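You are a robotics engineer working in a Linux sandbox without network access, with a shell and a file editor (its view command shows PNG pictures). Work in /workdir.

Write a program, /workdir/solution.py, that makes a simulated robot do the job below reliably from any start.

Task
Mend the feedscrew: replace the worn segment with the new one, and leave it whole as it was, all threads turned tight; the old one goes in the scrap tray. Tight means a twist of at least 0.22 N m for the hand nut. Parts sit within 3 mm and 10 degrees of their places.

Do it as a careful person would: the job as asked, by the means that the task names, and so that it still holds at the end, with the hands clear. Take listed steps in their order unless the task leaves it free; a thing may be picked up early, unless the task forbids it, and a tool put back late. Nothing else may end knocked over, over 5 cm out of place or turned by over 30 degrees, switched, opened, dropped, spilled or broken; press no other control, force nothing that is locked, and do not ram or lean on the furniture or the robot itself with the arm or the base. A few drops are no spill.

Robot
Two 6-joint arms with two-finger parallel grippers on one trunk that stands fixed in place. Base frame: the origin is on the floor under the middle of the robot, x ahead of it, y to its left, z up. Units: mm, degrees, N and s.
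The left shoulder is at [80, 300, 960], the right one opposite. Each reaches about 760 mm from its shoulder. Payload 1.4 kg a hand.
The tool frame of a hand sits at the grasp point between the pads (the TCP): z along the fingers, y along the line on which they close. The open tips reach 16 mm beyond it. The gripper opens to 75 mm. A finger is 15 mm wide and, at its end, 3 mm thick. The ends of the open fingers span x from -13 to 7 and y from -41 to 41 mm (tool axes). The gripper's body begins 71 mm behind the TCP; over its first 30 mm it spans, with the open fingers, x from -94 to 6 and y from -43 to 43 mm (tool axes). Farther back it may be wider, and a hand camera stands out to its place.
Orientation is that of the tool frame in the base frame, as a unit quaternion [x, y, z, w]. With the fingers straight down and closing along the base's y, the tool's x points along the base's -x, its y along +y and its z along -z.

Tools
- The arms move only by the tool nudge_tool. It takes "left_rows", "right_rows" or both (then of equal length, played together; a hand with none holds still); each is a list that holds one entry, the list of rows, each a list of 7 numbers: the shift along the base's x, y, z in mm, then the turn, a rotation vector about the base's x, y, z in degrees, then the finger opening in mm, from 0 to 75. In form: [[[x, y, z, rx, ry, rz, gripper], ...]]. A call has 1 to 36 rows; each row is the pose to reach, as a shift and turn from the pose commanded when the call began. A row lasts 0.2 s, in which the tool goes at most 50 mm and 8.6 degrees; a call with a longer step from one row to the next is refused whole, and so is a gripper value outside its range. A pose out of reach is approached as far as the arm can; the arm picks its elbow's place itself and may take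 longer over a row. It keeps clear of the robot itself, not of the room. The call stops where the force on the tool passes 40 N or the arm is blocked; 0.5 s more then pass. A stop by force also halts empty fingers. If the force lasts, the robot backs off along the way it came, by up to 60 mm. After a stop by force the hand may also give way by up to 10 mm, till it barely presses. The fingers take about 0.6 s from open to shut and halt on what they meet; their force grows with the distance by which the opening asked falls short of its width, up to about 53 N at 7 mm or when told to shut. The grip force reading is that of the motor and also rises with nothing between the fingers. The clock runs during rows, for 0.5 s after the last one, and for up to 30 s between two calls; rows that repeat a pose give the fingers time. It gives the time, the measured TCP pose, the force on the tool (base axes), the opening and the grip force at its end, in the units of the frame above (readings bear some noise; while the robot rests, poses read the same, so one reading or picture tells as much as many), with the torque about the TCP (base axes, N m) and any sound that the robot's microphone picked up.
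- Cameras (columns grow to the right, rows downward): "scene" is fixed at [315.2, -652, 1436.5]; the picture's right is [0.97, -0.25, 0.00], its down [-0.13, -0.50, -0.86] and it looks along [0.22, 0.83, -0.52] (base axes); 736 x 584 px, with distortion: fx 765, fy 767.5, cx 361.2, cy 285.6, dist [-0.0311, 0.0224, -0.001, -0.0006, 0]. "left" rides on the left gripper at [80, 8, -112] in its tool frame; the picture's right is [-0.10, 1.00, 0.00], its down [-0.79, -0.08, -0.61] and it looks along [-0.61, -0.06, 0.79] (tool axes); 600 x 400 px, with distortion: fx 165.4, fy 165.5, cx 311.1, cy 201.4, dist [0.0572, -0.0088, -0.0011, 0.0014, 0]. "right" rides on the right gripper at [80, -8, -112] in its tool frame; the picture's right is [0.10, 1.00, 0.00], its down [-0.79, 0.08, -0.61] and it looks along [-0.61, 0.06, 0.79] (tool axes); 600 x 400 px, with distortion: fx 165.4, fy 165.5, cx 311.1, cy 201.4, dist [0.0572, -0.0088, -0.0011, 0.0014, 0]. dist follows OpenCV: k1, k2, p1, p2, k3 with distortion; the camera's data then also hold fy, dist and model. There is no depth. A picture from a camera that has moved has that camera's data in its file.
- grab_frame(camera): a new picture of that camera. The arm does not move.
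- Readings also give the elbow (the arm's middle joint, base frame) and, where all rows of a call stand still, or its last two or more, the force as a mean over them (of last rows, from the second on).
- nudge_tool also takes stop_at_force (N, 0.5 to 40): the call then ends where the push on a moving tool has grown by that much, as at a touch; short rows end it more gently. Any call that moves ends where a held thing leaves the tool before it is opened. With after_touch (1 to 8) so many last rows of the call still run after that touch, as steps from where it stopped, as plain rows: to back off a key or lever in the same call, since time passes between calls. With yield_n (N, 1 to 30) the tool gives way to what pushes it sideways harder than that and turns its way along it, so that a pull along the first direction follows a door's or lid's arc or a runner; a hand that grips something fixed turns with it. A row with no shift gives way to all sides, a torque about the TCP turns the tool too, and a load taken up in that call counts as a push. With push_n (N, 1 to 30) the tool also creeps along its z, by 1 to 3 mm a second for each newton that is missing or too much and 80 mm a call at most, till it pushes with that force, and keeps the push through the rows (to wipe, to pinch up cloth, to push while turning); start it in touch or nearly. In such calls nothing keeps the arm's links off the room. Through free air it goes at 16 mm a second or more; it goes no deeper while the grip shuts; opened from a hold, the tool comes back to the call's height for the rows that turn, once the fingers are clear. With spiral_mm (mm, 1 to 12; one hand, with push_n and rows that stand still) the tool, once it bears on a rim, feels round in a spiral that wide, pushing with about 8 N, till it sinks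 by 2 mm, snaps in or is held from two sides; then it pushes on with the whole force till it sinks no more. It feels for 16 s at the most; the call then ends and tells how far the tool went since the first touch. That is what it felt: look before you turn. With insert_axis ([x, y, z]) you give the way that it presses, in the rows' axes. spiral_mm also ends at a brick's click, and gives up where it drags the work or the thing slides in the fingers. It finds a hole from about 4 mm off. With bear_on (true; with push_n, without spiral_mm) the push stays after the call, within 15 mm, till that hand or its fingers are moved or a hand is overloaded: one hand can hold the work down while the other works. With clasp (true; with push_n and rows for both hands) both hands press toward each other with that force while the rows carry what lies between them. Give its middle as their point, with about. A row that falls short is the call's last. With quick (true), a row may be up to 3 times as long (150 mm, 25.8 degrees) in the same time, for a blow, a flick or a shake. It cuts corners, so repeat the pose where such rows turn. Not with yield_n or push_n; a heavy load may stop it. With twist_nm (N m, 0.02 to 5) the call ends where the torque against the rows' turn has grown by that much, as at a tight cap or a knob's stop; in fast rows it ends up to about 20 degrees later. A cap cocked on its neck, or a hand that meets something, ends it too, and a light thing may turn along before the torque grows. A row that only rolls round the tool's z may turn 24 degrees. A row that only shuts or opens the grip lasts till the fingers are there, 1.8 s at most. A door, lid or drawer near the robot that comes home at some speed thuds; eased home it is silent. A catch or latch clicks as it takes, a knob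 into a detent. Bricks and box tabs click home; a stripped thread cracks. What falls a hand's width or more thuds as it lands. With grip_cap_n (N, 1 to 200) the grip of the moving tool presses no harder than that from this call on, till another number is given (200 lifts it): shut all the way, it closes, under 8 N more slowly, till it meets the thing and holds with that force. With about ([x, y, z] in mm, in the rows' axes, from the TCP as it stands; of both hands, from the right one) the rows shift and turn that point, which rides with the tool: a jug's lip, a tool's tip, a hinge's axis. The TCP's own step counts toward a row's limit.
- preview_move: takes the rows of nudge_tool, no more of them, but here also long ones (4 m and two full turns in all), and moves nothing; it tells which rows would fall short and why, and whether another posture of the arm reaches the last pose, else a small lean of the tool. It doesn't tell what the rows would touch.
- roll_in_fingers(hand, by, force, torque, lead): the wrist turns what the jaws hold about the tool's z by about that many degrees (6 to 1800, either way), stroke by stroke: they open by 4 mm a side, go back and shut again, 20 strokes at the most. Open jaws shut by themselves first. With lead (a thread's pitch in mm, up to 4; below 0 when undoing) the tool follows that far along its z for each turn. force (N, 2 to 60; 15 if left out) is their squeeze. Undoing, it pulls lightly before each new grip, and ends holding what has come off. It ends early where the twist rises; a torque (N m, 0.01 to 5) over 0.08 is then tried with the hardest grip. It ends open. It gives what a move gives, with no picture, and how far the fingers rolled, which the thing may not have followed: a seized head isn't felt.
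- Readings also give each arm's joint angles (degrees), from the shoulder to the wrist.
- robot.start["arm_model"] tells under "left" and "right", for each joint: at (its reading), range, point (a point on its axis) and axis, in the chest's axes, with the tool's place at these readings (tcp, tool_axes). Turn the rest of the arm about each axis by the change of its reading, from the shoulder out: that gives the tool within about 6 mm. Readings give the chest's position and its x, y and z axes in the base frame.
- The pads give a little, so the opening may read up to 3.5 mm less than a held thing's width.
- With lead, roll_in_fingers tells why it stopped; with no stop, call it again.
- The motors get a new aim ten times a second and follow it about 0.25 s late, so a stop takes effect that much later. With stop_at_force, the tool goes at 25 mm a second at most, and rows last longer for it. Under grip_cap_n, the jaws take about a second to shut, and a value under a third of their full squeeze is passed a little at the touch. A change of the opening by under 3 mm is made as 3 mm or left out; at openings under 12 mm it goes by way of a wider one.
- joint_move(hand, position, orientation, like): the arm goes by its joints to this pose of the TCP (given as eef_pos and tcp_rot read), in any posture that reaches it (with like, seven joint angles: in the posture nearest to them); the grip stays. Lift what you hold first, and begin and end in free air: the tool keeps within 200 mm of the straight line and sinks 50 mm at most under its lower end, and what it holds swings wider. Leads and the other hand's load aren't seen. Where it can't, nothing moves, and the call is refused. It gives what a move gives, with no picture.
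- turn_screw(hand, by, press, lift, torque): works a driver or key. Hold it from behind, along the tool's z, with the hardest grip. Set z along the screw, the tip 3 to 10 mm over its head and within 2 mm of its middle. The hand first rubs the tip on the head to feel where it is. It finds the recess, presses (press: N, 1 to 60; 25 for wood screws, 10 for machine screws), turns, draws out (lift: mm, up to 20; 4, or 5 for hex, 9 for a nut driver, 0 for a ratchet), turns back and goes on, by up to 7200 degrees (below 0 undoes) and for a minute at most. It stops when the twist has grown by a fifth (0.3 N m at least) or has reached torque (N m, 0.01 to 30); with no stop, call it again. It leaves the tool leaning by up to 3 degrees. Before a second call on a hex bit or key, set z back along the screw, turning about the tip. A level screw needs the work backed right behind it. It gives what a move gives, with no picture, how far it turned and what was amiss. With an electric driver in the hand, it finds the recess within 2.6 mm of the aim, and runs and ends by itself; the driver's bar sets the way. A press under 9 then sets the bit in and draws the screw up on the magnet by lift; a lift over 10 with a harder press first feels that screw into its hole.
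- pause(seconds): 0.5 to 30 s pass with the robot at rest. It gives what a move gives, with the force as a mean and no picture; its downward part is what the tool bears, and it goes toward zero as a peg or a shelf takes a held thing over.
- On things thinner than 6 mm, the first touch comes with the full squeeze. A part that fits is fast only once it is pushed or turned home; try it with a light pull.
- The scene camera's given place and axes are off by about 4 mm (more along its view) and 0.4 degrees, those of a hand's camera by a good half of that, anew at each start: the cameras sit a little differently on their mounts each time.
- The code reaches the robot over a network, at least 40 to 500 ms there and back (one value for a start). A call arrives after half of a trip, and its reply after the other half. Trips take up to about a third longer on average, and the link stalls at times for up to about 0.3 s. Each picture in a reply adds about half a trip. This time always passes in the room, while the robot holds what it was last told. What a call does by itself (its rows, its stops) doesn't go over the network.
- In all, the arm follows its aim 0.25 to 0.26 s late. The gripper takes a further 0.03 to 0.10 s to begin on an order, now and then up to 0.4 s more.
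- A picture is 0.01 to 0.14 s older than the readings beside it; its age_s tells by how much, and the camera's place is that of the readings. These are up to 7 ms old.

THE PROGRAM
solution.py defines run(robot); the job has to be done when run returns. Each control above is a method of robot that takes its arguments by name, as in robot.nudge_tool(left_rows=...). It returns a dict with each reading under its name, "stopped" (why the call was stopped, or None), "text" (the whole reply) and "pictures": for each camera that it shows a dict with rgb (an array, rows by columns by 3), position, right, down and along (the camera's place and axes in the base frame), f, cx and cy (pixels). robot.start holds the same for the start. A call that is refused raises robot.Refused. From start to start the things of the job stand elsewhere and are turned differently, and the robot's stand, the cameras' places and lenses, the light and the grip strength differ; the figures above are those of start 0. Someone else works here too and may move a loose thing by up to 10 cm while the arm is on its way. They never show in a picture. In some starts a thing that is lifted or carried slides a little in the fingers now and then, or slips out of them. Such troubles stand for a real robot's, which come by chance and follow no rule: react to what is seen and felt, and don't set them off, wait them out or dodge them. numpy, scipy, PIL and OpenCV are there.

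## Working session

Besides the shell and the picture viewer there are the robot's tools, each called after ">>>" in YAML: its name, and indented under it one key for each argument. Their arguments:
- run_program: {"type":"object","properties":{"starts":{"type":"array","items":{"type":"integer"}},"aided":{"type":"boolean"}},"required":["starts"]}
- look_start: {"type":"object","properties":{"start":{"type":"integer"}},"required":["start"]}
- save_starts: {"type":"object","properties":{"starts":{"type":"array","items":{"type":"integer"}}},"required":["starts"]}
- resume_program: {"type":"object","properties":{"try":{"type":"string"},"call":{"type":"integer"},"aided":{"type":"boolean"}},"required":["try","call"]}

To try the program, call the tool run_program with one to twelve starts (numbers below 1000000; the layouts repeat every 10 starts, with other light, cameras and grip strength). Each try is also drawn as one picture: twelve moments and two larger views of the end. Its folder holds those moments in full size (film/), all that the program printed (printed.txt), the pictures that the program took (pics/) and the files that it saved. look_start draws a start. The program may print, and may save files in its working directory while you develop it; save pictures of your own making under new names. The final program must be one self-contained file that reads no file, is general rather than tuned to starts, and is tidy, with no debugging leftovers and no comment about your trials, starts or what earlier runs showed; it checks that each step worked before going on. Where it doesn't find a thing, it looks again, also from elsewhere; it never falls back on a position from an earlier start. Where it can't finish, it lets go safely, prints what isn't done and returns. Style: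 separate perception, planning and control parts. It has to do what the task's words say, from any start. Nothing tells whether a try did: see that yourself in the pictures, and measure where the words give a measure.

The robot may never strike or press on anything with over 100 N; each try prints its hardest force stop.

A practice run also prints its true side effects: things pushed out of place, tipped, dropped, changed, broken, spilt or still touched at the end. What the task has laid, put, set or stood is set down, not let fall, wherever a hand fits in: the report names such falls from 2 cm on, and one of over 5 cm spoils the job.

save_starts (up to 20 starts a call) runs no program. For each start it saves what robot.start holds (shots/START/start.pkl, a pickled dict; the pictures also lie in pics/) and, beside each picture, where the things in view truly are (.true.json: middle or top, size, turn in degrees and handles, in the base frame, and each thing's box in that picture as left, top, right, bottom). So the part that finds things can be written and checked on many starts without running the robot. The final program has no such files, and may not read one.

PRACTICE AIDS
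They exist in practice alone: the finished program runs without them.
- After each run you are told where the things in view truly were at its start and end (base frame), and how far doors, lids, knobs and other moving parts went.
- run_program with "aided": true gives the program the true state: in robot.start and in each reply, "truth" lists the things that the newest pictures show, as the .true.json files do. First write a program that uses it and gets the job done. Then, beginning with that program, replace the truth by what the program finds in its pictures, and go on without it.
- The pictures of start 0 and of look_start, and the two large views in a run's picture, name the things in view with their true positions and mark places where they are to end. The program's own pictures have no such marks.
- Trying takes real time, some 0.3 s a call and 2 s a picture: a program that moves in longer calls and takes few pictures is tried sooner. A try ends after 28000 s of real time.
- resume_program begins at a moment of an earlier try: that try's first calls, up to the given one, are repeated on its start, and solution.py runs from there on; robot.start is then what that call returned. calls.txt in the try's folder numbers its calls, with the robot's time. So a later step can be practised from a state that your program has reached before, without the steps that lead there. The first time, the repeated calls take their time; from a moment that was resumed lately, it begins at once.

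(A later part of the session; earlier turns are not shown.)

```bash
cd /workdir && cat src/e_plan.py
```

```text
# ======================================================================================
# Planning
# ======================================================================================

FINGER_CORNER = np.array([7.0, 0.0, 16.0])      # lowest point of the tilted fingers (tool frame)
USUAL_TILT = 35.0
HOVER = 65.0                                    # height over a grasp from which the table is viewed
ENTRY = STUD_TOP + 8.0                          # height at which a part passes over the stud
RAISED_JOINTS = np.array([0.0, 0, 92, 80, 90, 0])
OVERVIEWS = [hand_pose((300, 400, 1030), 20, 22), hand_pose((330, 250, 1030), -10, 22),
             hand_pose((320, 110, 1030), -36, 22)]
# Views of the mandrel for the calibration: azimuth from outward, tilt, distance back, height.
CALIBRATION_VIEWS = [(0, 27, 80, 220), (-50, 30, 80, 205), (-30, 45, 90, 145), (0, 35, 85, 190),
                     (0, 35, 170, 130), (30, 45, 90, 145), (50, 30, 80, 205)]


@dataclass(eq=False)
class Thing:
    """A part of the job and what is known of it."""

    name: str
    kind: Kind
    pose: np.ndarray
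    where: str              # "stack", "table", "hand", "tray" or "lost"
    seat: float = 0.0       # height of its place over the mandrel's underside
    level: float = 0.0      # the height that it has while on the stack

    def tilt(self):
        """Tilt of the fingers at which the gripper's body clears the stud with the part seated."""
        under_stud = max(STUD_TOP - self.seat - self.kind.corner_height, 77.0)
        return float(np.clip(np.degrees(np.arccos(77.0 / under_stud)), USUAL_TILT, 57.0))


def grasp_pose(kind, pose, azimuth, tilt):
    """Tool pose at which the pads cover the sides of an upright part."""
    tool = hand_pose((0, 0, 0), azimuth, tilt)
    corner = pose[:3, 3] + kind.grip_height(azimuth - yaw_of(pose)) * UP - 0.5 * heading(azimuth)
    return frame(corner - tool[:3, :3] @ FINGER_CORNER) @ tool


def stand_off(mandrel, azimuth, tilt, back=85.0, height=None):
    """Tool pose from which the camera sees the plate and the stack."""
    height = 190 - 3.5 * (tilt - USUAL_TILT) if height is None else height
    return hand_pose(np.r_[mandrel[:2, 3], TABLE + height] - back * heading(azimuth), azimuth, tilt)


def tilt_of(tool):
    return np.degrees(np.arctan2(tool[:3, 2] @ heading(azimuth_of(tool)), -tool[2, 2]))


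class Planner:
    """Chooses poses and ways that the arm reaches and that keep clear of the things."""

    MARGIN = 3.5            # degrees left to each joint's limit
    CAMERA = (90, 8, -125)
    TRUNK = [-40, 10], [126, 86]        # heights over the arm's base, and the camera's least distance ahead
    # The gripper as balls in the tool's frame: x, y, z and radius.
    BODY = np.array([[x, y, -90, 22] for x in (-75, -45, -15) for y in (-25, 25)]
                    + [[-43, 0, -130, 42], [-43, 0, -180, 42], [*CAMERA, 17], [60, 5, -125, 10],
                       [30, 0, -125, 15]], float)
    FINGER = np.array([[3, 2, 12, 4], [-5, 4, -8, 11], [-12, 9, -35, 19], [2, 18, -62, 12]], float)

    def __init__(self, model):
        self.model = model
        self.base = model.kinematics.points[0]
        self.free_table = FreeTable()
        self.mandrel = None
        self.things = []

    def outward(self, pose):
        """Azimuth from the arm's base to a pose."""
        return bearing(pose[:3, 3] - self.base)

    def reach(self, tool, seed=None):
        """Joint readings for a tool pose, or None if it is not well within reach."""
        if seed is None:
            seed = np.array([-self.outward(tool), 15, 110, 35, 90, 0])
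        joints = self.model.joints(tool, seed)
        if joints is None or self.model.kinematics.room(joints) < self.MARGIN:
            return None
        ahead, _, above = carry(self.model.kinematics.pose(joints), self.CAMERA) - self.base
        return joints if ahead > np.interp(above, *self.TRUNK) else None

    def posts(self, but=(), stack=True):
        """The things as upright cylinders: x, y, radius and top."""
        posts = [(*thing.pose[:2, 3], thing.kind.radius, TABLE + thing.kind.height)
                 for thing in self.things if thing.where == "table" and thing not in but]
        if self.mandrel is not None:
            corners = carry(self.mandrel, [(x, y, 0) for x in (-33, 33) for y in (-33, 33)])
            posts += [(*corner[:2], 46, TABLE + PLATE_TOP) for corner in corners]
            if stack:
                posts.append((*self.mandrel[:2, 3], SEGMENT.radius + 1, TABLE + STUD_TOP + 18))
        return np.array(posts, float).reshape(-1, 4)

    def balls(self, joints, opening, load=None):
        """The forearm, the hand and its load as balls: x, y, z and radius."""
        tool = self.model.tool(joints)
        axes = self.model.kinematics.chain(joints)[1]
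        balls = [self.BODY] + [(self.FINGER + [0, opening / 2, 0, 0]) * [1, side, 1, 1] for side in (-1, 1)]
        if load is not None:
            kind, grip = load
            rim = [(kind.radius - 6) * heading(a) + 6 * UP for a in range(0, 360, 45)]
            balls.append(np.c_[carry(grip, rim), np.full(len(rim), 6.0)])
        balls = np.vstack(balls)
        arm = np.c_[[axes[4], axes[3], (axes[3] + axes[2]) / 2], [48, 48, 45]]
        return np.vstack([np.c_[carry(tool, balls[:, :3]), balls[:, 3]], arm])

    @staticmethod
    def gap(balls, posts):
        """Least distance between balls and cylinders."""
        aside = np.linalg.norm(balls[:, None, :2] - posts[:, :2], axis=2) - posts[:, 2]
        above = balls[:, None, 2] - posts[:, 3]
        outside = np.hypot(np.maximum(aside, 0), np.maximum(above, 0))
        return (outside - balls[:, 3:]).min(initial=np.inf)

    def clear(self, tools, posts, opening=OPEN, load=None, least=10.0):
        """Whether all these tool poses are within reach and clear of the cylinders."""
        joints = None
        for tool in tools:
            joints = self.reach(tool, joints)
            if joints is None:
                return False
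            balls = self.balls(joints, opening, load)
            if self.gap(balls, posts) < least or (balls[:len(self.BODY)] @ [0, 0, 1, -1]).min() < TABLE + 5:
                return False
        return True

    def route(self, start, goal, opening, load):
        """Joint waypoints from start to goal that keep clear of the table and the things."""
        posts = np.vstack([self.posts(), [0, 0, 1e4, TABLE]])

        def gap(joints):
            return self.gap(self.balls(joints, opening, load), posts)

        def lifted(joints, height, back):
            tool = self.model.tool(joints)
            shift = max(height - tool[2, 3], 0) * UP - back * heading(self.outward(tool))
            return self.reach(frame(shift) @ tool, joints) if shift.any() else joints

        wanted, best = min(25.0, gap(start) - 1, gap(goal) - 1), (-np.inf, [goal])
        detours = [(0, 0, 0)] + [(TABLE + h, a, b) for h in (110, 160, 225, 260)
                                 for a, b in ((0, 0), (50, 0), (0, 50), (50, 50))]
        for height, first_back, last_back in detours:
            way = [start, lifted(start, height, first_back), lifted(goal, height, last_back), goal]
            if any(joints is None for joints in way):
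                continue
            least = min(gap(joints) for a, b in zip(way, way[1:])
                        for joints in np.linspace(a, b, 2 + int(np.abs(b - a).max() / 2.5)))
            if least >= wanted:
                return way[1:]
            best = max(best, (least, way[1:]), key=lambda option: option[0])
        if best[0] < min(wanted, 5.0):
            raise Trouble("no clear way for the arm")
        return best[1]

    def azimuths(self, pose, most=60):
        """Hand azimuths at a place, the easiest first."""
        return [self.outward(pose) + d for d in sorted(range(-most, most + 1, 5), key=abs)]

    def awkwardness(self, thing, pose, azimuth, ahead=0.0):
        """Cost of a grasp: its swing from outward plus an angle, and how poorly it holds."""
        swing = wrap(azimuth - self.outward(pose) - ahead)
        return swing ** 2 + thing.kind.unsteadiness(azimuth - yaw_of(pose)) ** 2

    def on_shaft(self, height, yaw=None):
        """Pose of a part on the mandrel's axis."""
        return self.mandrel @ upright(0, 0, height, 0 if yaw is None else yaw - yaw_of(self.mandrel))

    def fits_mandrel(self, thing, grip, yaw):
        """Whether a part held so can be put on or taken off the mandrel at this yaw."""
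        tools = [upright(*self.mandrel[:2, 3], TABLE + height, yaw) @ inverse(grip)
                 for height in (ENTRY + 10, thing.seat)]
        azimuth = azimuth_of(tools[0])
        return (abs(wrap(azimuth - self.outward(self.mandrel))) <= 50
                and self.clear(tools + [stand_off(self.mandrel, azimuth, tilt_of(tools[0]))],
                               self.posts(stack=False)))

    def stack_grasp(self, thing):
        """Azimuth and tilt at which to take a part off the mandrel."""
        seated = self.on_shaft(thing.seat)
        azimuths = sorted(self.azimuths(seated, 45), key=lambda a: self.awkwardness(thing, seated, a))
        for tilt, azimuth in itertools.product(thing.tilt() + np.array([0, 5, 10]), azimuths):
            grip = inverse(grasp_pose(thing.kind, seated, azimuth, tilt)) @ seated
            if self.fits_mandrel(thing, grip, yaw_of(seated)):
                return azimuth, tilt
        raise Trouble(f"the {thing.name} is out of reach on the mandrel")

    def can_grasp(self, thing, pose, azimuth, tilt):
        tool = grasp_pose(thing.kind, pose, azimuth, tilt)
        return self.clear([raised(tool, HOVER), tool], self.posts(but=[thing]))

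    def mounting_grasp(self, thing, pose):
        """Azimuth and tilt of a grasp on the table that also puts the part on the mandrel; or None."""
        outward = self.outward(self.mandrel)
        swing = wrap(yaw_of(self.mandrel) - yaw_of(pose))

        def cost(azimuth):
            at_mandrel = wrap(azimuth + swing - outward) if thing.kind.keyed else 0
            return self.awkwardness(thing, pose, azimuth) + at_mandrel ** 2

        for tilt in thing.tilt() + np.array([0, 5]):
            for azimuth in sorted(self.azimuths(pose), key=cost):
                grip = inverse(grasp_pose(thing.kind, pose, azimuth, tilt)) @ pose
                yaw = yaw_of(pose) + (swing if thing.kind.keyed else outward - azimuth)
                if self.fits_mandrel(thing, grip, yaw) and self.can_grasp(thing, pose, azimuth, tilt):
                    return azimuth, tilt
        return None

    def table_grasp(self, thing, ahead=0.0):
        """Azimuth and tilt of any grasp on the table, as near as may be to outward plus an angle."""
        options = itertools.product(self.azimuths(thing.pose, 70), (30, 20, 40, 10, 48))
        for azimuth, tilt in sorted(options, key=lambda option: (
                self.awkwardness(thing, thing.pose, option[0], ahead) + 3 * (option[1] - 30) ** 2)):
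            if self.can_grasp(thing, thing.pose, azimuth, tilt):
                return azimuth, tilt
        raise Trouble(f"the {thing.name} is out of reach on the table")

    def free_spots(self, thing):
        """Bare places on the table, clear of the other things, the handiest first."""
        posts = self.posts(but=[thing])
        spots = []
        for radius, azimuth in itertools.product(range(280, 561, 20), range(-60, 46, 3)):
            spot = frame(np.r_[self.base[:2], TABLE] + radius * heading(azimuth))
            bare = self.free_table.room_at(spot[:3, 3]) - thing.kind.radius
            spare = (np.linalg.norm(posts[:, :2] - spot[:2, 3], axis=1) - posts[:, 2]).min() - thing.kind.radius
            if bare > 18 and spare > 25:
                cost = (apart(spot, self.mandrel) + 0.7 * abs(radius - 430)
                        + 5 * max(45 - bare, 0) + 5 * max(50 - spare, 0))
                spots.append((cost, spot))
        return [spot for _, spot in sorted(spots, key=lambda option: option[0])]

    def can_lay(self, thing, grip, pose):
        tool = pose @ inverse(grip)
        return self.clear([raised(tool, HOVER), tool], self.posts(but=[thing]), least=14)

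    def parking(self, thing, grip, keep_open):
        """A pose on the table for a held part that leaves the given tool poses free."""
        lanes = [self.balls(joints, OPEN) for joints in map(self.reach, keep_open) if joints is not None]
        for spot in self.free_spots(thing):
            post = np.array([[*spot[:2, 3], thing.kind.radius, TABLE + thing.kind.height]])
            if any(self.gap(lane, post) < 25 for lane in lanes):
                continue
            for azimuth in self.azimuths(spot, 30)[::3]:
                pose = spot @ upright(0, 0, 0, azimuth - azimuth_of(inverse(grip)))
                if self.can_lay(thing, grip, pose):
                    return pose
        raise Trouble(f"no free place on the table for the {thing.name}")

    def swing_to_mount(self, thing, spot):
        """The turn after which a part at this spot would face the hand as it must on the mandrel."""
        if not thing.kind.keyed:
            return 0.0
        return wrap(yaw_of(self.mandrel) - self.outward(self.mandrel) + self.outward(spot) - yaw_of(thing.pose))

    def staging(self, thing, grip, held_azimuth):
        """A pose on the table for a held part from which it is nearer to being mounted."""
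        best = None
        for spot in self.free_spots(thing)[:120:3]:
            swing = self.swing_to_mount(thing, spot)
            if self.mounting_grasp(thing, spot @ upright(0, 0, 0, yaw_of(thing.pose) + swing)) is None:
                continue
            for azimuth in sorted(self.azimuths(spot), key=lambda a: abs(wrap(a - held_azimuth - swing))):
                pose = spot @ upright(0, 0, 0, azimuth - azimuth_of(inverse(grip)))
                left = abs(wrap(azimuth - held_azimuth - swing)) if thing.kind.keyed else 0
                if self.can_lay(thing, grip, pose):
                    if left < 45:
                        return pose
                    best = min(best or (left, pose), (left, pose), key=lambda option: option[0])
                    break
        if best is None:
            raise Trouble(f"no free place on the table to turn the {thing.name}")
        return best[1]

    def into_tray(self, thing, grip, tray):
        """Tool pose at which a held part stands in the tray, as near its middle as the arm reaches."""
        posts = self.posts(but=[tray])
        toward = unit(np.r_[self.base[:2] - tray.pose[:2, 3], 0])
        for steeper, nearer, azimuth in itertools.product((0, 5, 10, 16), (0, 8, 16), self.azimuths(tray.pose, 40)):
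            spot = np.r_[tray.pose[:2, 3], TABLE + TRAY_FLOOR] + nearer * toward
            spot[2] += thing.kind.radius * np.sin(np.radians(steeper)) + 0.6 * max(steeper - 5, 0)
            tipped = frame(spot, turn(steeper * np.cross(heading(azimuth), UP)))
            tool = tipped @ upright(0, 0, 0, azimuth - azimuth_of(inverse(grip))) @ inverse(grip)
            if self.clear([raised(tool, 40), tool], posts):
                return tool
        raise Trouble("the scrap tray is out of reach")

    def tray_view(self, thing, grip, tray):
        """Tool pose over the tray from which it shows under a held part."""
        tool = self.into_tray(thing, grip, tray)
        for back in (20, 40, 60, 0):
            view = frame(110 * UP - back * heading(azimuth_of(tool))) @ tool
            if self.clear([view], self.posts(), load=(thing.kind, grip)):
                return view
        return raised(tool, 40)

    def viewpoints(self, place):
        """Tool poses from which to search round a place: from three sides, then from high up."""
        for swing in (0, -35, 35):
            azimuth = self.outward(place) + swing
            tools = [hand_pose(np.r_[place[:2, 3], TABLE + height] - back * heading(azimuth), azimuth, tilt)
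                     for height, back, tilt in ((200, 30, 20), (180, 60, 30), (240, 90, 28))]
            yield from itertools.islice((t for t in tools if self.clear([t], self.posts(), least=25)), 1)
        yield from OVERVIEWS

    def stroke(self, tilt):
        """The least and the greatest azimuth through which the hand can turn the nut."""
        outward, ends = self.outward(self.mandrel), []
        for side in (-1, 1):
            angle = 0
            while angle < 60 and self.clear(
                    [grasp_pose(NUT, self.on_shaft(height), outward + side * (angle + 5), tilt)
                     for height in (NUT_SEAT, NUT_LOOSE + 8)], self.posts(stack=False)):
                angle += 5
            ends.append(outward + side * angle)
        if ends[1] - ends[0] < 20:
            raise Trouble("there is no room to turn the nut")
        return ends
```

```bash
cd /workdir && cat src/f_arm.py
```

```text
# ======================================================================================
# Control
# ======================================================================================

FULL_GRIP = 200


def paced(rows):
    """Shares of a way that takes this many rows at full speed, easing in and out."""
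    count = int(np.ceil(rows + min(2.0, 4 * rows))) or 1
    speeds = np.minimum(1, np.minimum(np.arange(1, count + 1) / 2, np.arange(count, 0, -1) / 3))
    return np.cumsum(speeds) / speeds.sum()


class Arm:
    """Moves one soft arm by true tool poses, leading each joint by its friction."""

    STIFFNESS = np.array([80.0, 80, 80, 10, 10, 10])        # N m per radian
    ROW_MM, ROW_DEGREES, MOST_ROWS = 48.0, 8.4, 36

    def __init__(self, robot, hand):
        self.robot, self.hand = robot, hand
        self.kinematics = Kinematics(robot.start, hand)
        self.model = HandModel(self.kinematics)
        self.slack = np.array([0.26, 0.76, 0.58, 0.58, 0.42, 0.36])     # how far friction lets a joint trail
        self.bias, self.sense = np.zeros(6), np.zeros(6)
        self.take(robot.start)
        self.commanded = self.kinematics.pose(self.joints)
        self.opening = min(self.width, OPEN)

    def take(self, reply):
        self.reply = reply
        self.joints = self.kinematics.read(reply, self.hand)
        self.width = reply[self.hand + "_width"]

    @property
    def tool(self):
        return self.model.tool(self.joints)

    @property
    def camera(self):
        return self.model.camera(self.joints)

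    def view(self):
        reply = self.robot.grab_frame(camera=self.hand)
        return View(reply["pictures"][self.hand], self.joints, self.width)

    def send(self, aims, **options):
        """Play commanded poses as rows; False if the robot cut them short."""
        fine = [self.commanded]
        for aim in aims:
            last = fine[-1]
            count = max(np.linalg.norm(aim[:3, 3] - last[:3, 3]) / self.ROW_MM,
                        np.linalg.norm(turn_vector(aim @ inverse(last))) / self.ROW_DEGREES)
            fine += [between(last, aim, share) for share in np.linspace(0, 1, int(count) + 2)[1:]]
        for first in range(1, len(fine), self.MOST_ROWS):
            part = fine[first:first + self.MOST_ROWS]
            rows = [[*map(float, aim[:3, 3] - self.commanded[:3, 3]),
                     *map(float, turn_vector(aim @ inverse(self.commanded))), float(self.opening)]
                    for aim in part]
            self.take(self.robot.nudge_tool(**{self.hand + "_rows": [rows]}, **options))
            self.commanded = part[-1]
            if self.reply["stopped"] or "out of reach" in self.reply["text"]:
                self.commanded = self.kinematics.pose(self.joints + self.bias + self.sense * self.slack)
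                return False
        return True

    def deflection(self, joints, force):
        """How far the joints must be commanded ahead for the tool to press with a force."""
        tool, points, axes = self.kinematics.chain(joints)
        return np.degrees(np.cross(axes, tool[:3, 3] - points) @ force / 1000 / self.STIFFNESS)

    def follow(self, path, free=True, push=0.0, **options):
        """Follow joint readings. In free air, learn from where it ends; else press down by push."""
        before = farthest = self.joints
        aims = []
        for joints in path:
            step = joints - farthest
            self.sense = np.where(np.abs(step) > 0.06, np.sign(step), self.sense)
            farthest = np.where(step * self.sense > 0, joints, farthest)
            lead = self.bias + self.sense * self.slack + self.deflection(joints, -push * UP)
            aims.append(self.kinematics.pose(joints + lead))
        done = self.send(aims + aims[-1:], **options)
        if done and free:
            short = farthest - self.joints
            if np.abs(short).max() > 2.0:
                self.commanded = self.kinematics.pose(self.joints + self.bias + self.sense * self.slack)
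            else:
                short *= np.abs(farthest - before) > 1.0
                self.bias += 0.15 * short
                self.slack = np.clip(self.slack + 0.1 * self.sense * short, 0.15, 1.2)
        return done

    def shake_to(self, goal):
        """Bring the joints to a nearby tool pose by a fading shake that loosens their friction."""
        middle = self.model.joints(goal, self.joints) + self.bias
        swing = self.slack * [1, 1, -1, 1, 1, 1]
        sizes = (1.6, -1.45, 1.3, -1.15, 1.0, -0.85, 0.7, -0.5, 0.0)
        self.sense = np.zeros(6)
        self.send([self.kinematics.pose(middle + size * swing) for size in sizes])

    def trace(self, tools, **options):
        """Follow true tool poses."""
        path = [self.joints]
        for tool in tools:
            joints = self.model.joints(tool, path[-1])
            if joints is None or self.kinematics.room(joints) < min(1.0, self.kinematics.room(self.joints)):
                raise Trouble("a pose is out of reach")
            path.append(joints)
        return self.follow(path[1:], **options)

    def line(self, goal, speed=30.0, **options):
        """Go straight to a tool pose, at so many mm a row."""
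        start = self.tool
        rows = max(np.linalg.norm(goal[:3, 3] - start[:3, 3]) / speed,
                   np.linalg.norm(turn_vector(goal @ inverse(start))) / 6.5)
        return self.trace([between(start, goal, share) for share in paced(rows)], **options)

    def off_by(self, goal):
        return np.linalg.norm(self.tool[:3, 3] - goal[:3, 3])

    def settle(self, goal, within=1.6, speed=30.0):
        """Go straight to a tool pose through free air and correct until it is there."""
        if self.off_by(goal) > 5:
            self.line(goal, speed)
        for _ in range(3):
            if within < self.off_by(goal) < 8:
                self.shake_to(goal)
        if self.off_by(goal) >= 8:
            raise Trouble("the hand does not get to its place")

    def travel(self, waypoints):
        """Go through joint waypoints in free air."""
        path, last = [], self.joints
        for joints in waypoints:
            poses = [self.kinematics.pose(j) for j in np.linspace(last, joints, 5)]
            rows = sum(max(np.linalg.norm(b[:3, 3] - a[:3, 3]) / 42,
                           np.linalg.norm(turn_vector(b @ inverse(a))) / 7.2) for a, b in zip(poses, poses[1:]))
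            if rows > 0.01:
                path += [last + share * (joints - last) for share in paced(rows)]
            last = joints
        return self.follow(path) if path else True

    def fingers(self, opening, force=None):
        """Open or shut the fingers where the hand stands."""
        self.opening = opening
        self.send([self.commanded] * 2, **({} if force is None else {"grip_cap_n": force}))


class Hand(Arm):
    """The working arm with the part that it holds."""

    def __init__(self, robot):
        super().__init__(robot, "left")
        self.plan = Planner(self.model)
        self.held = None
        self.grip = self.seen_grip = None       # the held part's pose in the tool: as planned, as seen

    @property
    def held_height(self):
        return (self.tool @ self.grip)[2, 3] - TABLE

    def at_shaft(self):
        """Whether the fingers are round the shaft."""
        return (self.plan.mandrel is not None and apart(self.tool, self.plan.mandrel) < 45
                and self.tool[2, 3] < TABLE + STUD_TOP + 40)

    def go(self, tool):
        """Take the hand through free air to a pose."""
        goal = self.plan.reach(tool)
        if goal is None:
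            raise Trouble("a pose is out of reach")
        for _ in range(3):
            load = None if self.held is None else (self.held.kind, self.grip)
            whole = self.travel(self.plan.route(self.joints, goal, self.width, load))
            self.check_grip()
            if self.off_by(tool) < 10:
                return
            if not whole:
                break
        raise Trouble("the hand does not get to its place")

    def reach_round(self, tool):
        """From the stand-off, bring the open fingers round the stack."""
        self.line(frame(-40 * heading(azimuth_of(tool))) @ tool)
        self.settle(tool, speed=15)

    def back_off(self):
        self.line(frame(15 * UP - 70 * heading(azimuth_of(self.tool))) @ self.tool, speed=25)
        self.check_grip()

    def rise(self, height):
        self.line(raised(self.tool, height))
        self.check_grip()

    def check_grip(self):
        if self.held is not None and self.width < 0.6 * self.held.kind.width:
            thing, self.held = self.held, None
            thing.where, thing.pose = "lost", upright(*self.tool[:2, 3], TABLE)
            raise Trouble(f"the {thing.name} slipped out of the fingers")

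    def shut_on(self, thing):
        """Shut the fingers on a part; False, with the fingers open, if they do not hold it."""
        kind = thing.kind
        self.fingers(0.0, FULL_GRIP)
        if not -9 < self.width - kind.width < 3:
            self.fingers(OPEN)
            return False
        self.grip = inverse(self.tool) @ thing.pose
        self.grip[1, 3] -= carry(self.grip, 0.5 * kind.height * UP)[1]
        self.seen_grip, _ = fit_held(self.view(), self.model.mount, kind, self.grip)
        self.held, thing.where = thing, "hand"
        return True

    def has_slid(self, view):
        """Whether the held part lies askew, or no longer as it lay when it was gripped."""
        seen, share = fit_held(view, self.model.mount, self.held.kind, self.seen_grip)
        self.last_change = (seen @ inverse(self.seen_grip), share)
        return self.width < self.held.kind.width - 3

    def let_go(self, where):
        thing, pose = self.held, self.tool @ self.grip
        self.fingers(min(OPEN, thing.kind.width + (12 if where == "tray" else 22)))
        thing.pose, thing.level = upright(*pose[:2, 3], TABLE, yaw_of(pose)), pose[2, 3] - TABLE
        thing.where, self.held = where, None

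    def set_down(self, tool, where):
        """Lower the held part from above until it stands, let go and rise."""
        self.line(raised(tool, 6))
        self.check_grip()
        self.line(raised(tool, -1.5), speed=5, free=False)
        self.check_grip()
        self.let_go(where)
        self.rise(HOVER)

    def slide(self, goal):
        """Wriggle the held part along the shaft with a light push; gives the height it gets to."""
        sense = np.sign(goal - self.held_height)
        twists = itertools.cycle((0, 0, 6, -6, 12, -12) if self.held.kind.keyed else (0,))
        twist, stalls, lean = next(twists), 0, 0.0
        yaw = yaw_of(self.tool @ self.grip)
        if self.held.kind.keyed and sense < 0:
            yaw = yaw_of(self.plan.mandrel)

        def tool_at(height, aside, swing):
            pose = self.plan.on_shaft(height, yaw)
            middle = carry(pose, 0.5 * self.held.kind.height * UP)
            return frame(middle + aside, turn(swing)) @ frame(-middle) @ pose @ inverse(self.grip)

        while True:
            before = self.held_height
            radius, push = min(1.5 + 0.7 * stalls, 3.5), min(2.0 + 0.3 * stalls, 3.0)
            circle = [tool_at(before + sense, radius * heading(a), lean * heading(90 - a) + twist * UP)
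                      for a in range(0, 361, 45)]
            self.trace(circle + [tool_at(before + sense, 0.0, twist * UP)], free=False, push=-sense * push)
            self.check_grip()
            height = self.held_height
            gain = sense * (height - before)
            stalls = stalls + 1 if gain < 2.0 else 0
            if sense * (goal - height) < (3.0 if stalls else 0.0) or stalls > 6:
                return height
            if gain < 4.0 and height < SHOULDER - 8:
                lean = 2.5
            if stalls:
                twist = next(twists)

    def lift_off(self):
        """Draw the held part up and off the shaft, wriggling it where it catches."""
        start, first = self.tool, self.held_height
        height, top = first, self.plan.mandrel[2, 3] - TABLE + ENTRY + 3
        while height < top:
            height = min(height + (8 if height == first else 22), top)
            self.line(raised(start, height - first), speed=12, free=False)
            self.check_grip()
            if height - self.held_height > 6 and height - self.slide(height) > 4:
                raise Trouble(f"the {self.held.name} sticks on the shaft")
        self.back_off()
```

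```bash
cd /workdir && cat src/g_job.py
```

```text
class Scout:
    """Takes the hand's camera to where things show, and keeps the plan's picture of them."""

    def __init__(self, hand):
        self.hand, self.plan = hand, hand.plan

    def view_from(self, tool):
        self.hand.go(tool)
        return self.hand.view()

    def sight(self, view, sightings):
        """Add a view to the calibration; False if it shows that the mandrel has moved."""
        hand, plan, sighting = self.hand, self.plan, None
        if plan.mandrel is not None:
            sighting = refine_sighting(view, inverse(hand.camera) @ plan.mandrel)
        sighting = sighting or sight_mandrel(view, hand.camera)
        if sighting is None:
            return True
        sightings.append(sighting)
        plan.mandrel, self.misfits = calibrate(hand.model, sightings, hand.camera @ inverse(sighting.camera))
        return self.misfits.max() < 10

    def calibrate(self):
        """Find the mandrel and calibrate the hand on it; gives all views and those of the mandrel."""
        plan = self.plan

        def tour():
            yield from OVERVIEWS
            for swing, tilt, back, height in CALIBRATION_VIEWS if plan.mandrel is not None else ():
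                tool = stand_off(plan.mandrel, plan.outward(plan.mandrel) + swing, tilt, back, height)
                if plan.clear([tool], plan.posts(), least=20):
                    yield tool

        views, sightings = [], []
        for tool in tour():
            views.append(self.view_from(tool))
            if not self.sight(views[-1], sightings):
                raise Trouble("the mandrel has been moved")
        if len(sightings) < 4:
            raise Trouble("the feedscrew was not found")
        return views, sightings

    def survey(self):
        """Find the things of the job; gives them from the nut down, then the new segment and the tray."""
        plan, model = self.plan, self.hand.model
        views, sightings = self.calibrate()
        cameras = [model.camera(view.joints) for view in views]
        plan.free_table = FreeTable()
        for view, camera in zip(views, cameras):
            plan.free_table.add(view, camera, model.mount, plan.mandrel[:3, 3])
        worn = worn_index([s.view for s in sightings], [plan.mandrel @ s.camera for s in sightings], plan.mandrel)
        if worn is None:
            raise Trouble("no worn segment was seen on the mandrel")

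        def stacked(name, kind, seat, level=None):
            return Thing(name, kind, plan.on_shaft(seat), "stack", seat, level or seat)

        def loose(name, kind, seat=0.0):
            for view, camera in zip(views, cameras):
                pose = find_standing(view, camera, model.mount, kind, plan.mandrel[:3, 3], 380)
                if pose is not None and apart(pose, plan.mandrel) > 85:
                    return Thing(name, kind, pose, "table", seat)
            return Thing(name, kind, plan.mandrel, "lost", seat)

        seats = STACK_FOOT + SEGMENT_HEIGHT * np.arange(SEGMENTS)
        return [stacked("hand nut", NUT, NUT_LOOSE, NUT_SEAT), stacked("end collar", COLLAR, COLLAR_SEAT),
                *(stacked(f"segment {k + 1}", SEGMENT, seats[k]) for k in range(SEGMENTS - 1, worn, -1)),
                stacked("worn segment", WORN, seats[worn]), loose("new segment", SEGMENT, seats[worn]),
                loose("scrap tray", TRAY)]

    def look_at_mandrel(self, azimuth, tilt):
        """Measure the mandrel afresh from close by; gives the view."""
        hand, plan = self.hand, self.plan
        for _ in range(3):
            elsewhere = plan.viewpoints(plan.mandrel)
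            for count, tool in enumerate(itertools.chain([stand_off(plan.mandrel, azimuth, tilt)], elsewhere)):
                view = self.view_from(tool)
                pose = find_mandrel(view, hand.camera, plan.mandrel)
                if pose is not None:
                    break
            else:
                raise Trouble("the mandrel was not found")
            moved, plan.mandrel = apart(pose, plan.mandrel), pose
            if moved < 12 and count == 0:
                return view
        raise Trouble("the mandrel does not show from close by")

    def look_on_shaft(self, thing):
        """The height at which a part shows on the shaft, from one side or another; else None."""
        plan = self.plan
        azimuth, tilt = plan.stack_grasp(thing)
        for swing in (0, -25, 25):
            if plan.clear([stand_off(plan.mandrel, azimuth + swing, tilt)], plan.posts()):
                view = self.look_at_mandrel(azimuth + swing, tilt)
                lowest = NUT_SEAT if thing.kind is NUT else thing.seat
                height = height_on_shaft(view, self.hand.camera, thing.kind, plan.mandrel, lowest)
                if height is not None:
                    return height
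        return None

    def standing(self):
        return [thing for thing in self.plan.things if thing.where == "table"]

    def look_for(self, thing, within=140):
        """Update a thing's pose on the table from where the hand is; False if it does not show."""
        hand = self.hand
        others = [other.pose for other in self.standing() if other is not thing] + [self.plan.mandrel]
        pose = find_standing(hand.view(), hand.camera, hand.model.mount, thing.kind, thing.pose[:3, 3],
                             within, others)
        if pose is not None:
            thing.pose, thing.where = pose, "table"
        return pose is not None

    def search(self, thing):
        """Look for a thing on the table from several places."""
        for tool in self.plan.viewpoints(thing.pose):
            self.hand.go(tool)
            if self.look_for(thing, 450):
                return
        thing.where = "lost"
        raise Trouble(f"the {thing.name} was not found")

    def notice_newcomer(self, place):
        """Whether a thing has been moved to near a place; its pose is then updated."""
        hand, standing = self.hand, self.standing()
        view, known = hand.view(), [thing.pose for thing in standing] + [self.plan.mandrel]
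        for kind in {thing.kind for thing in standing}:
            pose = find_standing(view, hand.camera, hand.model.mount, kind, place[:3, 3], kind.radius + 70, known)
            if pose is not None and apart(pose, self.plan.mandrel) > PLATE_HALF + kind.radius:
                min((t for t in standing if t.kind is kind), key=lambda t: apart(t.pose, pose)).pose = pose
                return True
        return False

    def tray_is_filled(self, tray):
        """Whether something lies in the tray, as seen from one side or another."""
        for tool in self.plan.viewpoints(tray.pose):
            if tray_holds_something(self.view_from(tool), self.hand.camera, self.hand.model.mount, tray.pose):
                return True
        return False


class NutTurner:
    """Turns the hand nut by swinging the tilted hand round it, stroke by stroke."""

    RELEASED = 56.0                     # opening at which the fingers pass round the nut
    TIGHT_LAG, TIGHT_TWIST = 2.7, 0.42  # how far the soft arm trails, and what it reads, at a tight nut

    def __init__(self, hand, scout, nut):
        self.hand, self.plan, self.nut = hand, hand.plan, nut
        azimuth, self.tilt = self.plan.stack_grasp(nut)
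        hand.opening = OPEN
        scout.look_at_mandrel(azimuth, self.tilt)
        self.low, self.high = self.plan.stroke(self.tilt)
        self.rise = (self.high - self.low) / 360 * NUT_PITCH
        self.most_strokes = int(2 * (NUT_LOOSE - NUT_SEAT) / self.rise)
        self.azimuth = azimuth
        hand.reach_round(self.tool_at(azimuth))

    def tool_at(self, azimuth, rise=0.0):
        return grasp_pose(NUT, self.plan.on_shaft(self.nut.level + rise), azimuth, self.tilt)

    def swing(self, azimuth, speed=7.5, rise=0.0, **options):
        """Swing the hand round the nut's axis; gives the angle by which it falls short."""
        first, self.azimuth = self.azimuth, azimuth
        if not self.hand.trace([self.tool_at(first + share * (azimuth - first), share * rise)
                                for share in paced(abs(azimuth - first) / speed)], **options):
            self.azimuth = azimuth_of(self.hand.tool)
        self.nut.level = np.clip(self.nut.level + rise, NUT_SEAT, NUT_LOOSE)
        return np.sign(azimuth - first) * wrap(azimuth - azimuth_of(self.hand.tool))

    def grip(self, azimuth, force):
        """Open, swing to an azimuth and take hold of the nut there."""
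        self.hand.fingers(self.RELEASED)
        self.swing(azimuth)
        self.hand.settle(self.tool_at(azimuth), within=2.5)
        self.hand.fingers(0.0, force)
        if abs(self.hand.width - NUT.width) > 4:
            raise Trouble("the fingers missed the nut")

    def leave(self):
        self.hand.fingers(OPEN)
        self.swing((self.low + self.high) / 2)
        self.hand.back_off()

    def lifts(self):
        """Try with a light pull whether the nut is off its thread."""
        start = self.hand.tool
        self.hand.line(raised(start, 6), speed=4, free=False)
        lifted = self.hand.tool[2, 3] - start[2, 3]
        self.hand.line(start, speed=4, free=False)
        return lifted > 3.5

    def undo(self):
        """Turn the nut until it sits loose on the stud."""
        for stroke in range(self.most_strokes):
            self.grip(self.low, 25 if stroke else FULL_GRIP)
            self.swing(self.high, rise=self.rise, free=False)
            if self.nut.level >= NUT_LOOSE and self.lifts():
                return self.leave()
        raise Trouble("the nut does not come loose")

    def run_down(self):
        """Turn the nut with a light grip until it bears."""
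        for _ in range(self.most_strokes):
            self.grip(self.high, 20)
            if self.swing(self.low, rise=-self.rise, free=False, push=0.7, twist_nm=0.25) > 2.0:
                return
        raise Trouble("the nut does not bear")

    def pull_up(self):
        """Turn the nut on in small steps with the full grip; whether it gets tight."""
        self.grip(min((self.low + self.high) / 2 + 25, self.high), FULL_GRIP)
        while self.azimuth > max(self.low + 4, (self.low + self.high) / 2 - 30):
            self.lag = self.swing(self.azimuth - 4, speed=3, free=False)
            self.twist = self.hand.reply["left_moment"][2]
            if self.lag > self.TIGHT_LAG and (self.twist > self.TIGHT_TWIST or self.lag > 1.7 * self.TIGHT_LAG):
                self.swing(self.azimuth + self.lag, speed=3, free=False)
                return True
        return False

    def tighten(self):
        for _ in range(6):
            self.run_down()
            if self.pull_up():
                return self.leave()
        raise Trouble("the nut does not get tight")


# ======================================================================================
# The job
# ======================================================================================

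class Job:
    """The steps of the job. Each can be taken up again from wherever its part is."""

    ATTEMPTS = 6

    def __init__(self, robot):
        self.robot = robot
        self.hand = Hand(robot)
        self.plan, self.scout = self.hand.plan, Scout(self.hand)
        self.troubles = (Trouble, robot.Refused)

    # ---- taking and leaving parts -----------------------------------------------------

    def pick_up(self, thing, choose_grasp):
        """Take a part from the table by the grasp that choose_grasp gives; False if it gives none."""
        hand = self.hand
        for _ in range(6):
            expected, grasp = thing.pose, choose_grasp()
            if grasp is None:
                return False
            hand.opening = OPEN
            hand.go(raised(grasp_pose(thing.kind, expected, *grasp), HOVER))
            if not self.scout.look_for(thing):
                self.scout.search(thing)
                continue
            turned = abs(wrap(yaw_of(thing.pose) - yaw_of(expected))) if thing.kind.keyed else 0
            if apart(thing.pose, expected) > 15 or turned > 12:
                continue
            tool = grasp_pose(thing.kind, thing.pose, *grasp)
            hand.line(raised(tool, 22))
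            hand.settle(tool, speed=12)
            holds = hand.shut_on(thing)
            hand.rise(HOVER)
            if holds:
                return True
        raise Trouble(f"the {thing.name} could not be gripped")

    def lay_down(self, choose_pose):
        """Set the held part on the table at the pose that choose_pose gives, if that is still free."""
        hand = self.hand
        for _ in range(3):
            pose = choose_pose()
            hand.go(raised(pose @ inverse(hand.grip), HOVER))
            if not self.scout.notice_newcomer(pose):
                return hand.set_down(pose @ inverse(hand.grip), "table")
        raise Trouble("no place on the table stays free")

    def park(self):
        hand, plan, new = self.hand, self.plan, self.new
        grasp = plan.mounting_grasp(new, new.pose) if new.where == "table" else None
        keep_open = [] if grasp is None else [grasp_pose(SEGMENT, new.pose, *grasp)]
        self.lay_down(lambda: plan.parking(hand.held, hand.grip, keep_open))

    def lay_in_tray(self):
        hand, plan, tray = self.hand, self.plan, self.tray
        for _ in range(4):
            expected = tray.pose
            hand.go(plan.tray_view(hand.held, hand.grip, tray))
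            if not self.scout.look_for(tray):
                self.scout.search(tray)
            elif apart(tray.pose, expected) < 30:
                tool = plan.into_tray(hand.held, hand.grip, tray)
                hand.go(raised(tool, 40))
                return hand.set_down(tool, "tray")
        raise Trouble("the scrap tray does not stay in its place")

    def check_on_shaft(self, thing):
        """Look where on the shaft a part sits; it counts as lost if it does not show there."""
        self.hand.opening = OPEN
        height = self.scout.look_on_shaft(thing)
        if height is None:
            thing.where, thing.pose = "lost", self.plan.mandrel
            raise Trouble(f"the {thing.name} does not show on the shaft")
        thing.level = thing.seat if abs(height - thing.seat) < 3 else height

    def take_off(self, thing):
        hand, plan = self.hand, self.plan
        self.check_on_shaft(thing)
        thing.pose = plan.on_shaft(thing.level)
        hand.reach_round(grasp_pose(thing.kind, thing.pose, *plan.stack_grasp(thing)))
        if not hand.shut_on(thing):
            raise Trouble(f"the {thing.name} could not be gripped")
        hand.lift_off()

    def put_on(self):
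        """Thread the held part on the shaft and lower it to its seat."""
        hand, plan, thing = self.hand, self.plan, self.hand.held

        def tool_at(height):
            facing = plan.outward(plan.mandrel) - azimuth_of(inverse(hand.grip))
            return plan.on_shaft(height, None if thing.kind.keyed else facing) @ inverse(hand.grip)

        azimuth, tilt = azimuth_of(tool_at(ENTRY)), tilt_of(tool_at(ENTRY))
        if hand.has_slid(self.scout.look_at_mandrel(azimuth, tilt)):
            raise Trouble(f"the {thing.name} has slid in the fingers")
        hand.line(frame(-55 * heading(azimuth)) @ tool_at(ENTRY + 3))
        hand.line(tool_at(ENTRY + 1))
        hand.check_grip()
        hand.settle(tool_at(STUD_TOP + 3), within=1.3, speed=10)
        self.lag = hand.slide(thing.seat) - thing.seat
        if self.lag > 3:
            raise Trouble(f"the {thing.name} does not go down the shaft")
        hand.let_go("stack")
        hand.back_off()

    # ---- the steps --------------------------------------------------------------------

    def survey(self):
        for arm in (Arm(self.robot, "right"), self.hand):
            arm.opening = OPEN
            if arm.tool[2, 3] < 1000 and self.plan.mandrel is None:
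                arm.travel([RAISED_JOINTS])
        self.plan.things = self.scout.survey()
        self.nut, *self.above, self.worn, self.new, self.tray = self.plan.things

    def make_ready(self, thing):
        """Move and turn a part on the table until one grasp takes it onto the mandrel."""
        hand, plan = self.hand, self.plan
        for _ in range(5):
            if plan.mounting_grasp(thing, thing.pose) is not None:
                return
            self.pick_up(thing, lambda: plan.table_grasp(
                thing, np.clip(-0.5 * plan.swing_to_mount(thing, thing.pose), -50, 50)))
            held_azimuth = azimuth_of(thing.pose @ inverse(hand.grip))
            self.lay_down(lambda: plan.staging(thing, hand.grip, held_azimuth))
        raise Trouble(f"the {thing.name} could not be brought into position")

    def unscrew(self):
        NutTurner(self.hand, self.scout, self.nut).undo()

    def lay_aside(self, thing):
        if thing.where == "stack":
            self.take_off(thing)
            self.park()

    def scrap(self):
        """Put the worn segment in the tray and see that it lies there."""
        worn = self.worn
        if worn.where == "stack":
            self.take_off(worn)
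        elif worn.where == "table":
            self.pick_up(worn, lambda: self.plan.table_grasp(worn))
        if worn.where == "hand":
            self.lay_in_tray()
        if not self.scout.tray_is_filled(self.tray):
            worn.where = "lost"
            raise Trouble("the worn segment does not show in the tray")

    def mount(self, thing):
        """Put a part on the shaft and see that it sits at its height."""
        if thing.where == "stack" and abs(thing.level - thing.seat) >= 3:
            self.lay_aside(thing)
        if thing.where == "table":
            for _ in range(3):
                self.make_ready(thing)
                if self.pick_up(thing, lambda: self.plan.mounting_grasp(thing, thing.pose)):
                    break
            else:
                raise Trouble(f"the {thing.name} could not be brought into position")
            self.put_on()
        self.check_on_shaft(thing)
        if thing.level != thing.seat:
            raise Trouble(f"the {thing.name} does not sit in its place")

    def tighten(self):
        turner = self.turner = NutTurner(self.hand, self.scout, self.nut)
        turner.tighten()
        self.check_on_shaft(self.nut)
        if self.nut.level > NUT_SEAT + 2.5:
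            self.unscrew()
            raise Trouble("the nut is tight before it has reached its seat")

    def steps(self):
        """What remains after the survey: each step's name, method and arguments."""
        aside = [self.nut, *self.above]
        return [("turn the new segment to face the hand", self.make_ready, self.new),
                ("undo the hand nut", self.unscrew),
                *((f"take off the {thing.name}", self.lay_aside, thing) for thing in aside),
                ("put the worn segment in the scrap tray", self.scrap),
                *((f"put on the {thing.name}", self.mount, thing) for thing in [self.new, *aside[::-1]]),
                ("tighten the hand nut", self.tighten)]

    # ---- when a step fails ------------------------------------------------------------

    def free_hand(self):
        """Leave a held part in a safe place and take the open hand into free air."""
        hand = self.hand
        hand.check_grip()
        if hand.held is not None and hand.at_shaft():
            try:
                hand.lift_off()
            except Trouble:
                if hand.held is not None:
                    hand.let_go("stack")
        if hand.held is not None:
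            self.park()
        hand.fingers(OPEN)
        if hand.at_shaft():
            hand.back_off()
        elif hand.tool[2, 3] < TABLE + HOVER:
            hand.rise(HOVER)

    def find_again(self, thing):
        """Look for a lost thing: on the shaft if it can be there, in the tray and on the table."""
        covered = any(other.where == "stack" and other.seat >= thing.seat for other in self.plan.things)
        height = None if covered or thing is self.tray else self.scout.look_on_shaft(thing)
        if height is not None:
            thing.where, thing.level = "stack", height
        elif thing is self.worn and self.scout.tray_is_filled(self.tray):
            thing.where = "tray"
        else:
            self.scout.search(thing)

    def persist(self, step, *arguments):
        """Take a step; after a trouble, free the hand and take it again."""
        for attempt in range(self.ATTEMPTS):
            try:
                if attempt:
                    self.free_hand()
                for thing in self.plan.things:
                    if thing.where == "lost":
                        self.find_again(thing)
                return step(*arguments)
            except self.troubles as trouble:
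                print(f"Trouble: {trouble}.")
        raise Trouble("giving up")

    def withdraw(self):
        """Let go and take the hand clear of everything."""
        for _ in range(2):
            try:
                self.free_hand()
                return self.hand.go(OVERVIEWS[1])
            except self.troubles as trouble:
                print(f"Trouble: {trouble}.")

    def work(self):
        """Do the job; gives the names of the steps that are not done."""
        try:
            self.persist(self.survey)
        except Trouble:
            return ["the whole job"]
        steps = self.steps()
        for count, (_, *step) in enumerate(steps):
            try:
                self.persist(*step)
            except Trouble:
                return [name for name, *_ in steps[count:]]
        return []


def run(robot):
    job = Job(robot)
    undone = job.work()
    job.withdraw()
    print("Not done: " + "; ".join(undone) + "." if undone else "The feedscrew is mended.")
```

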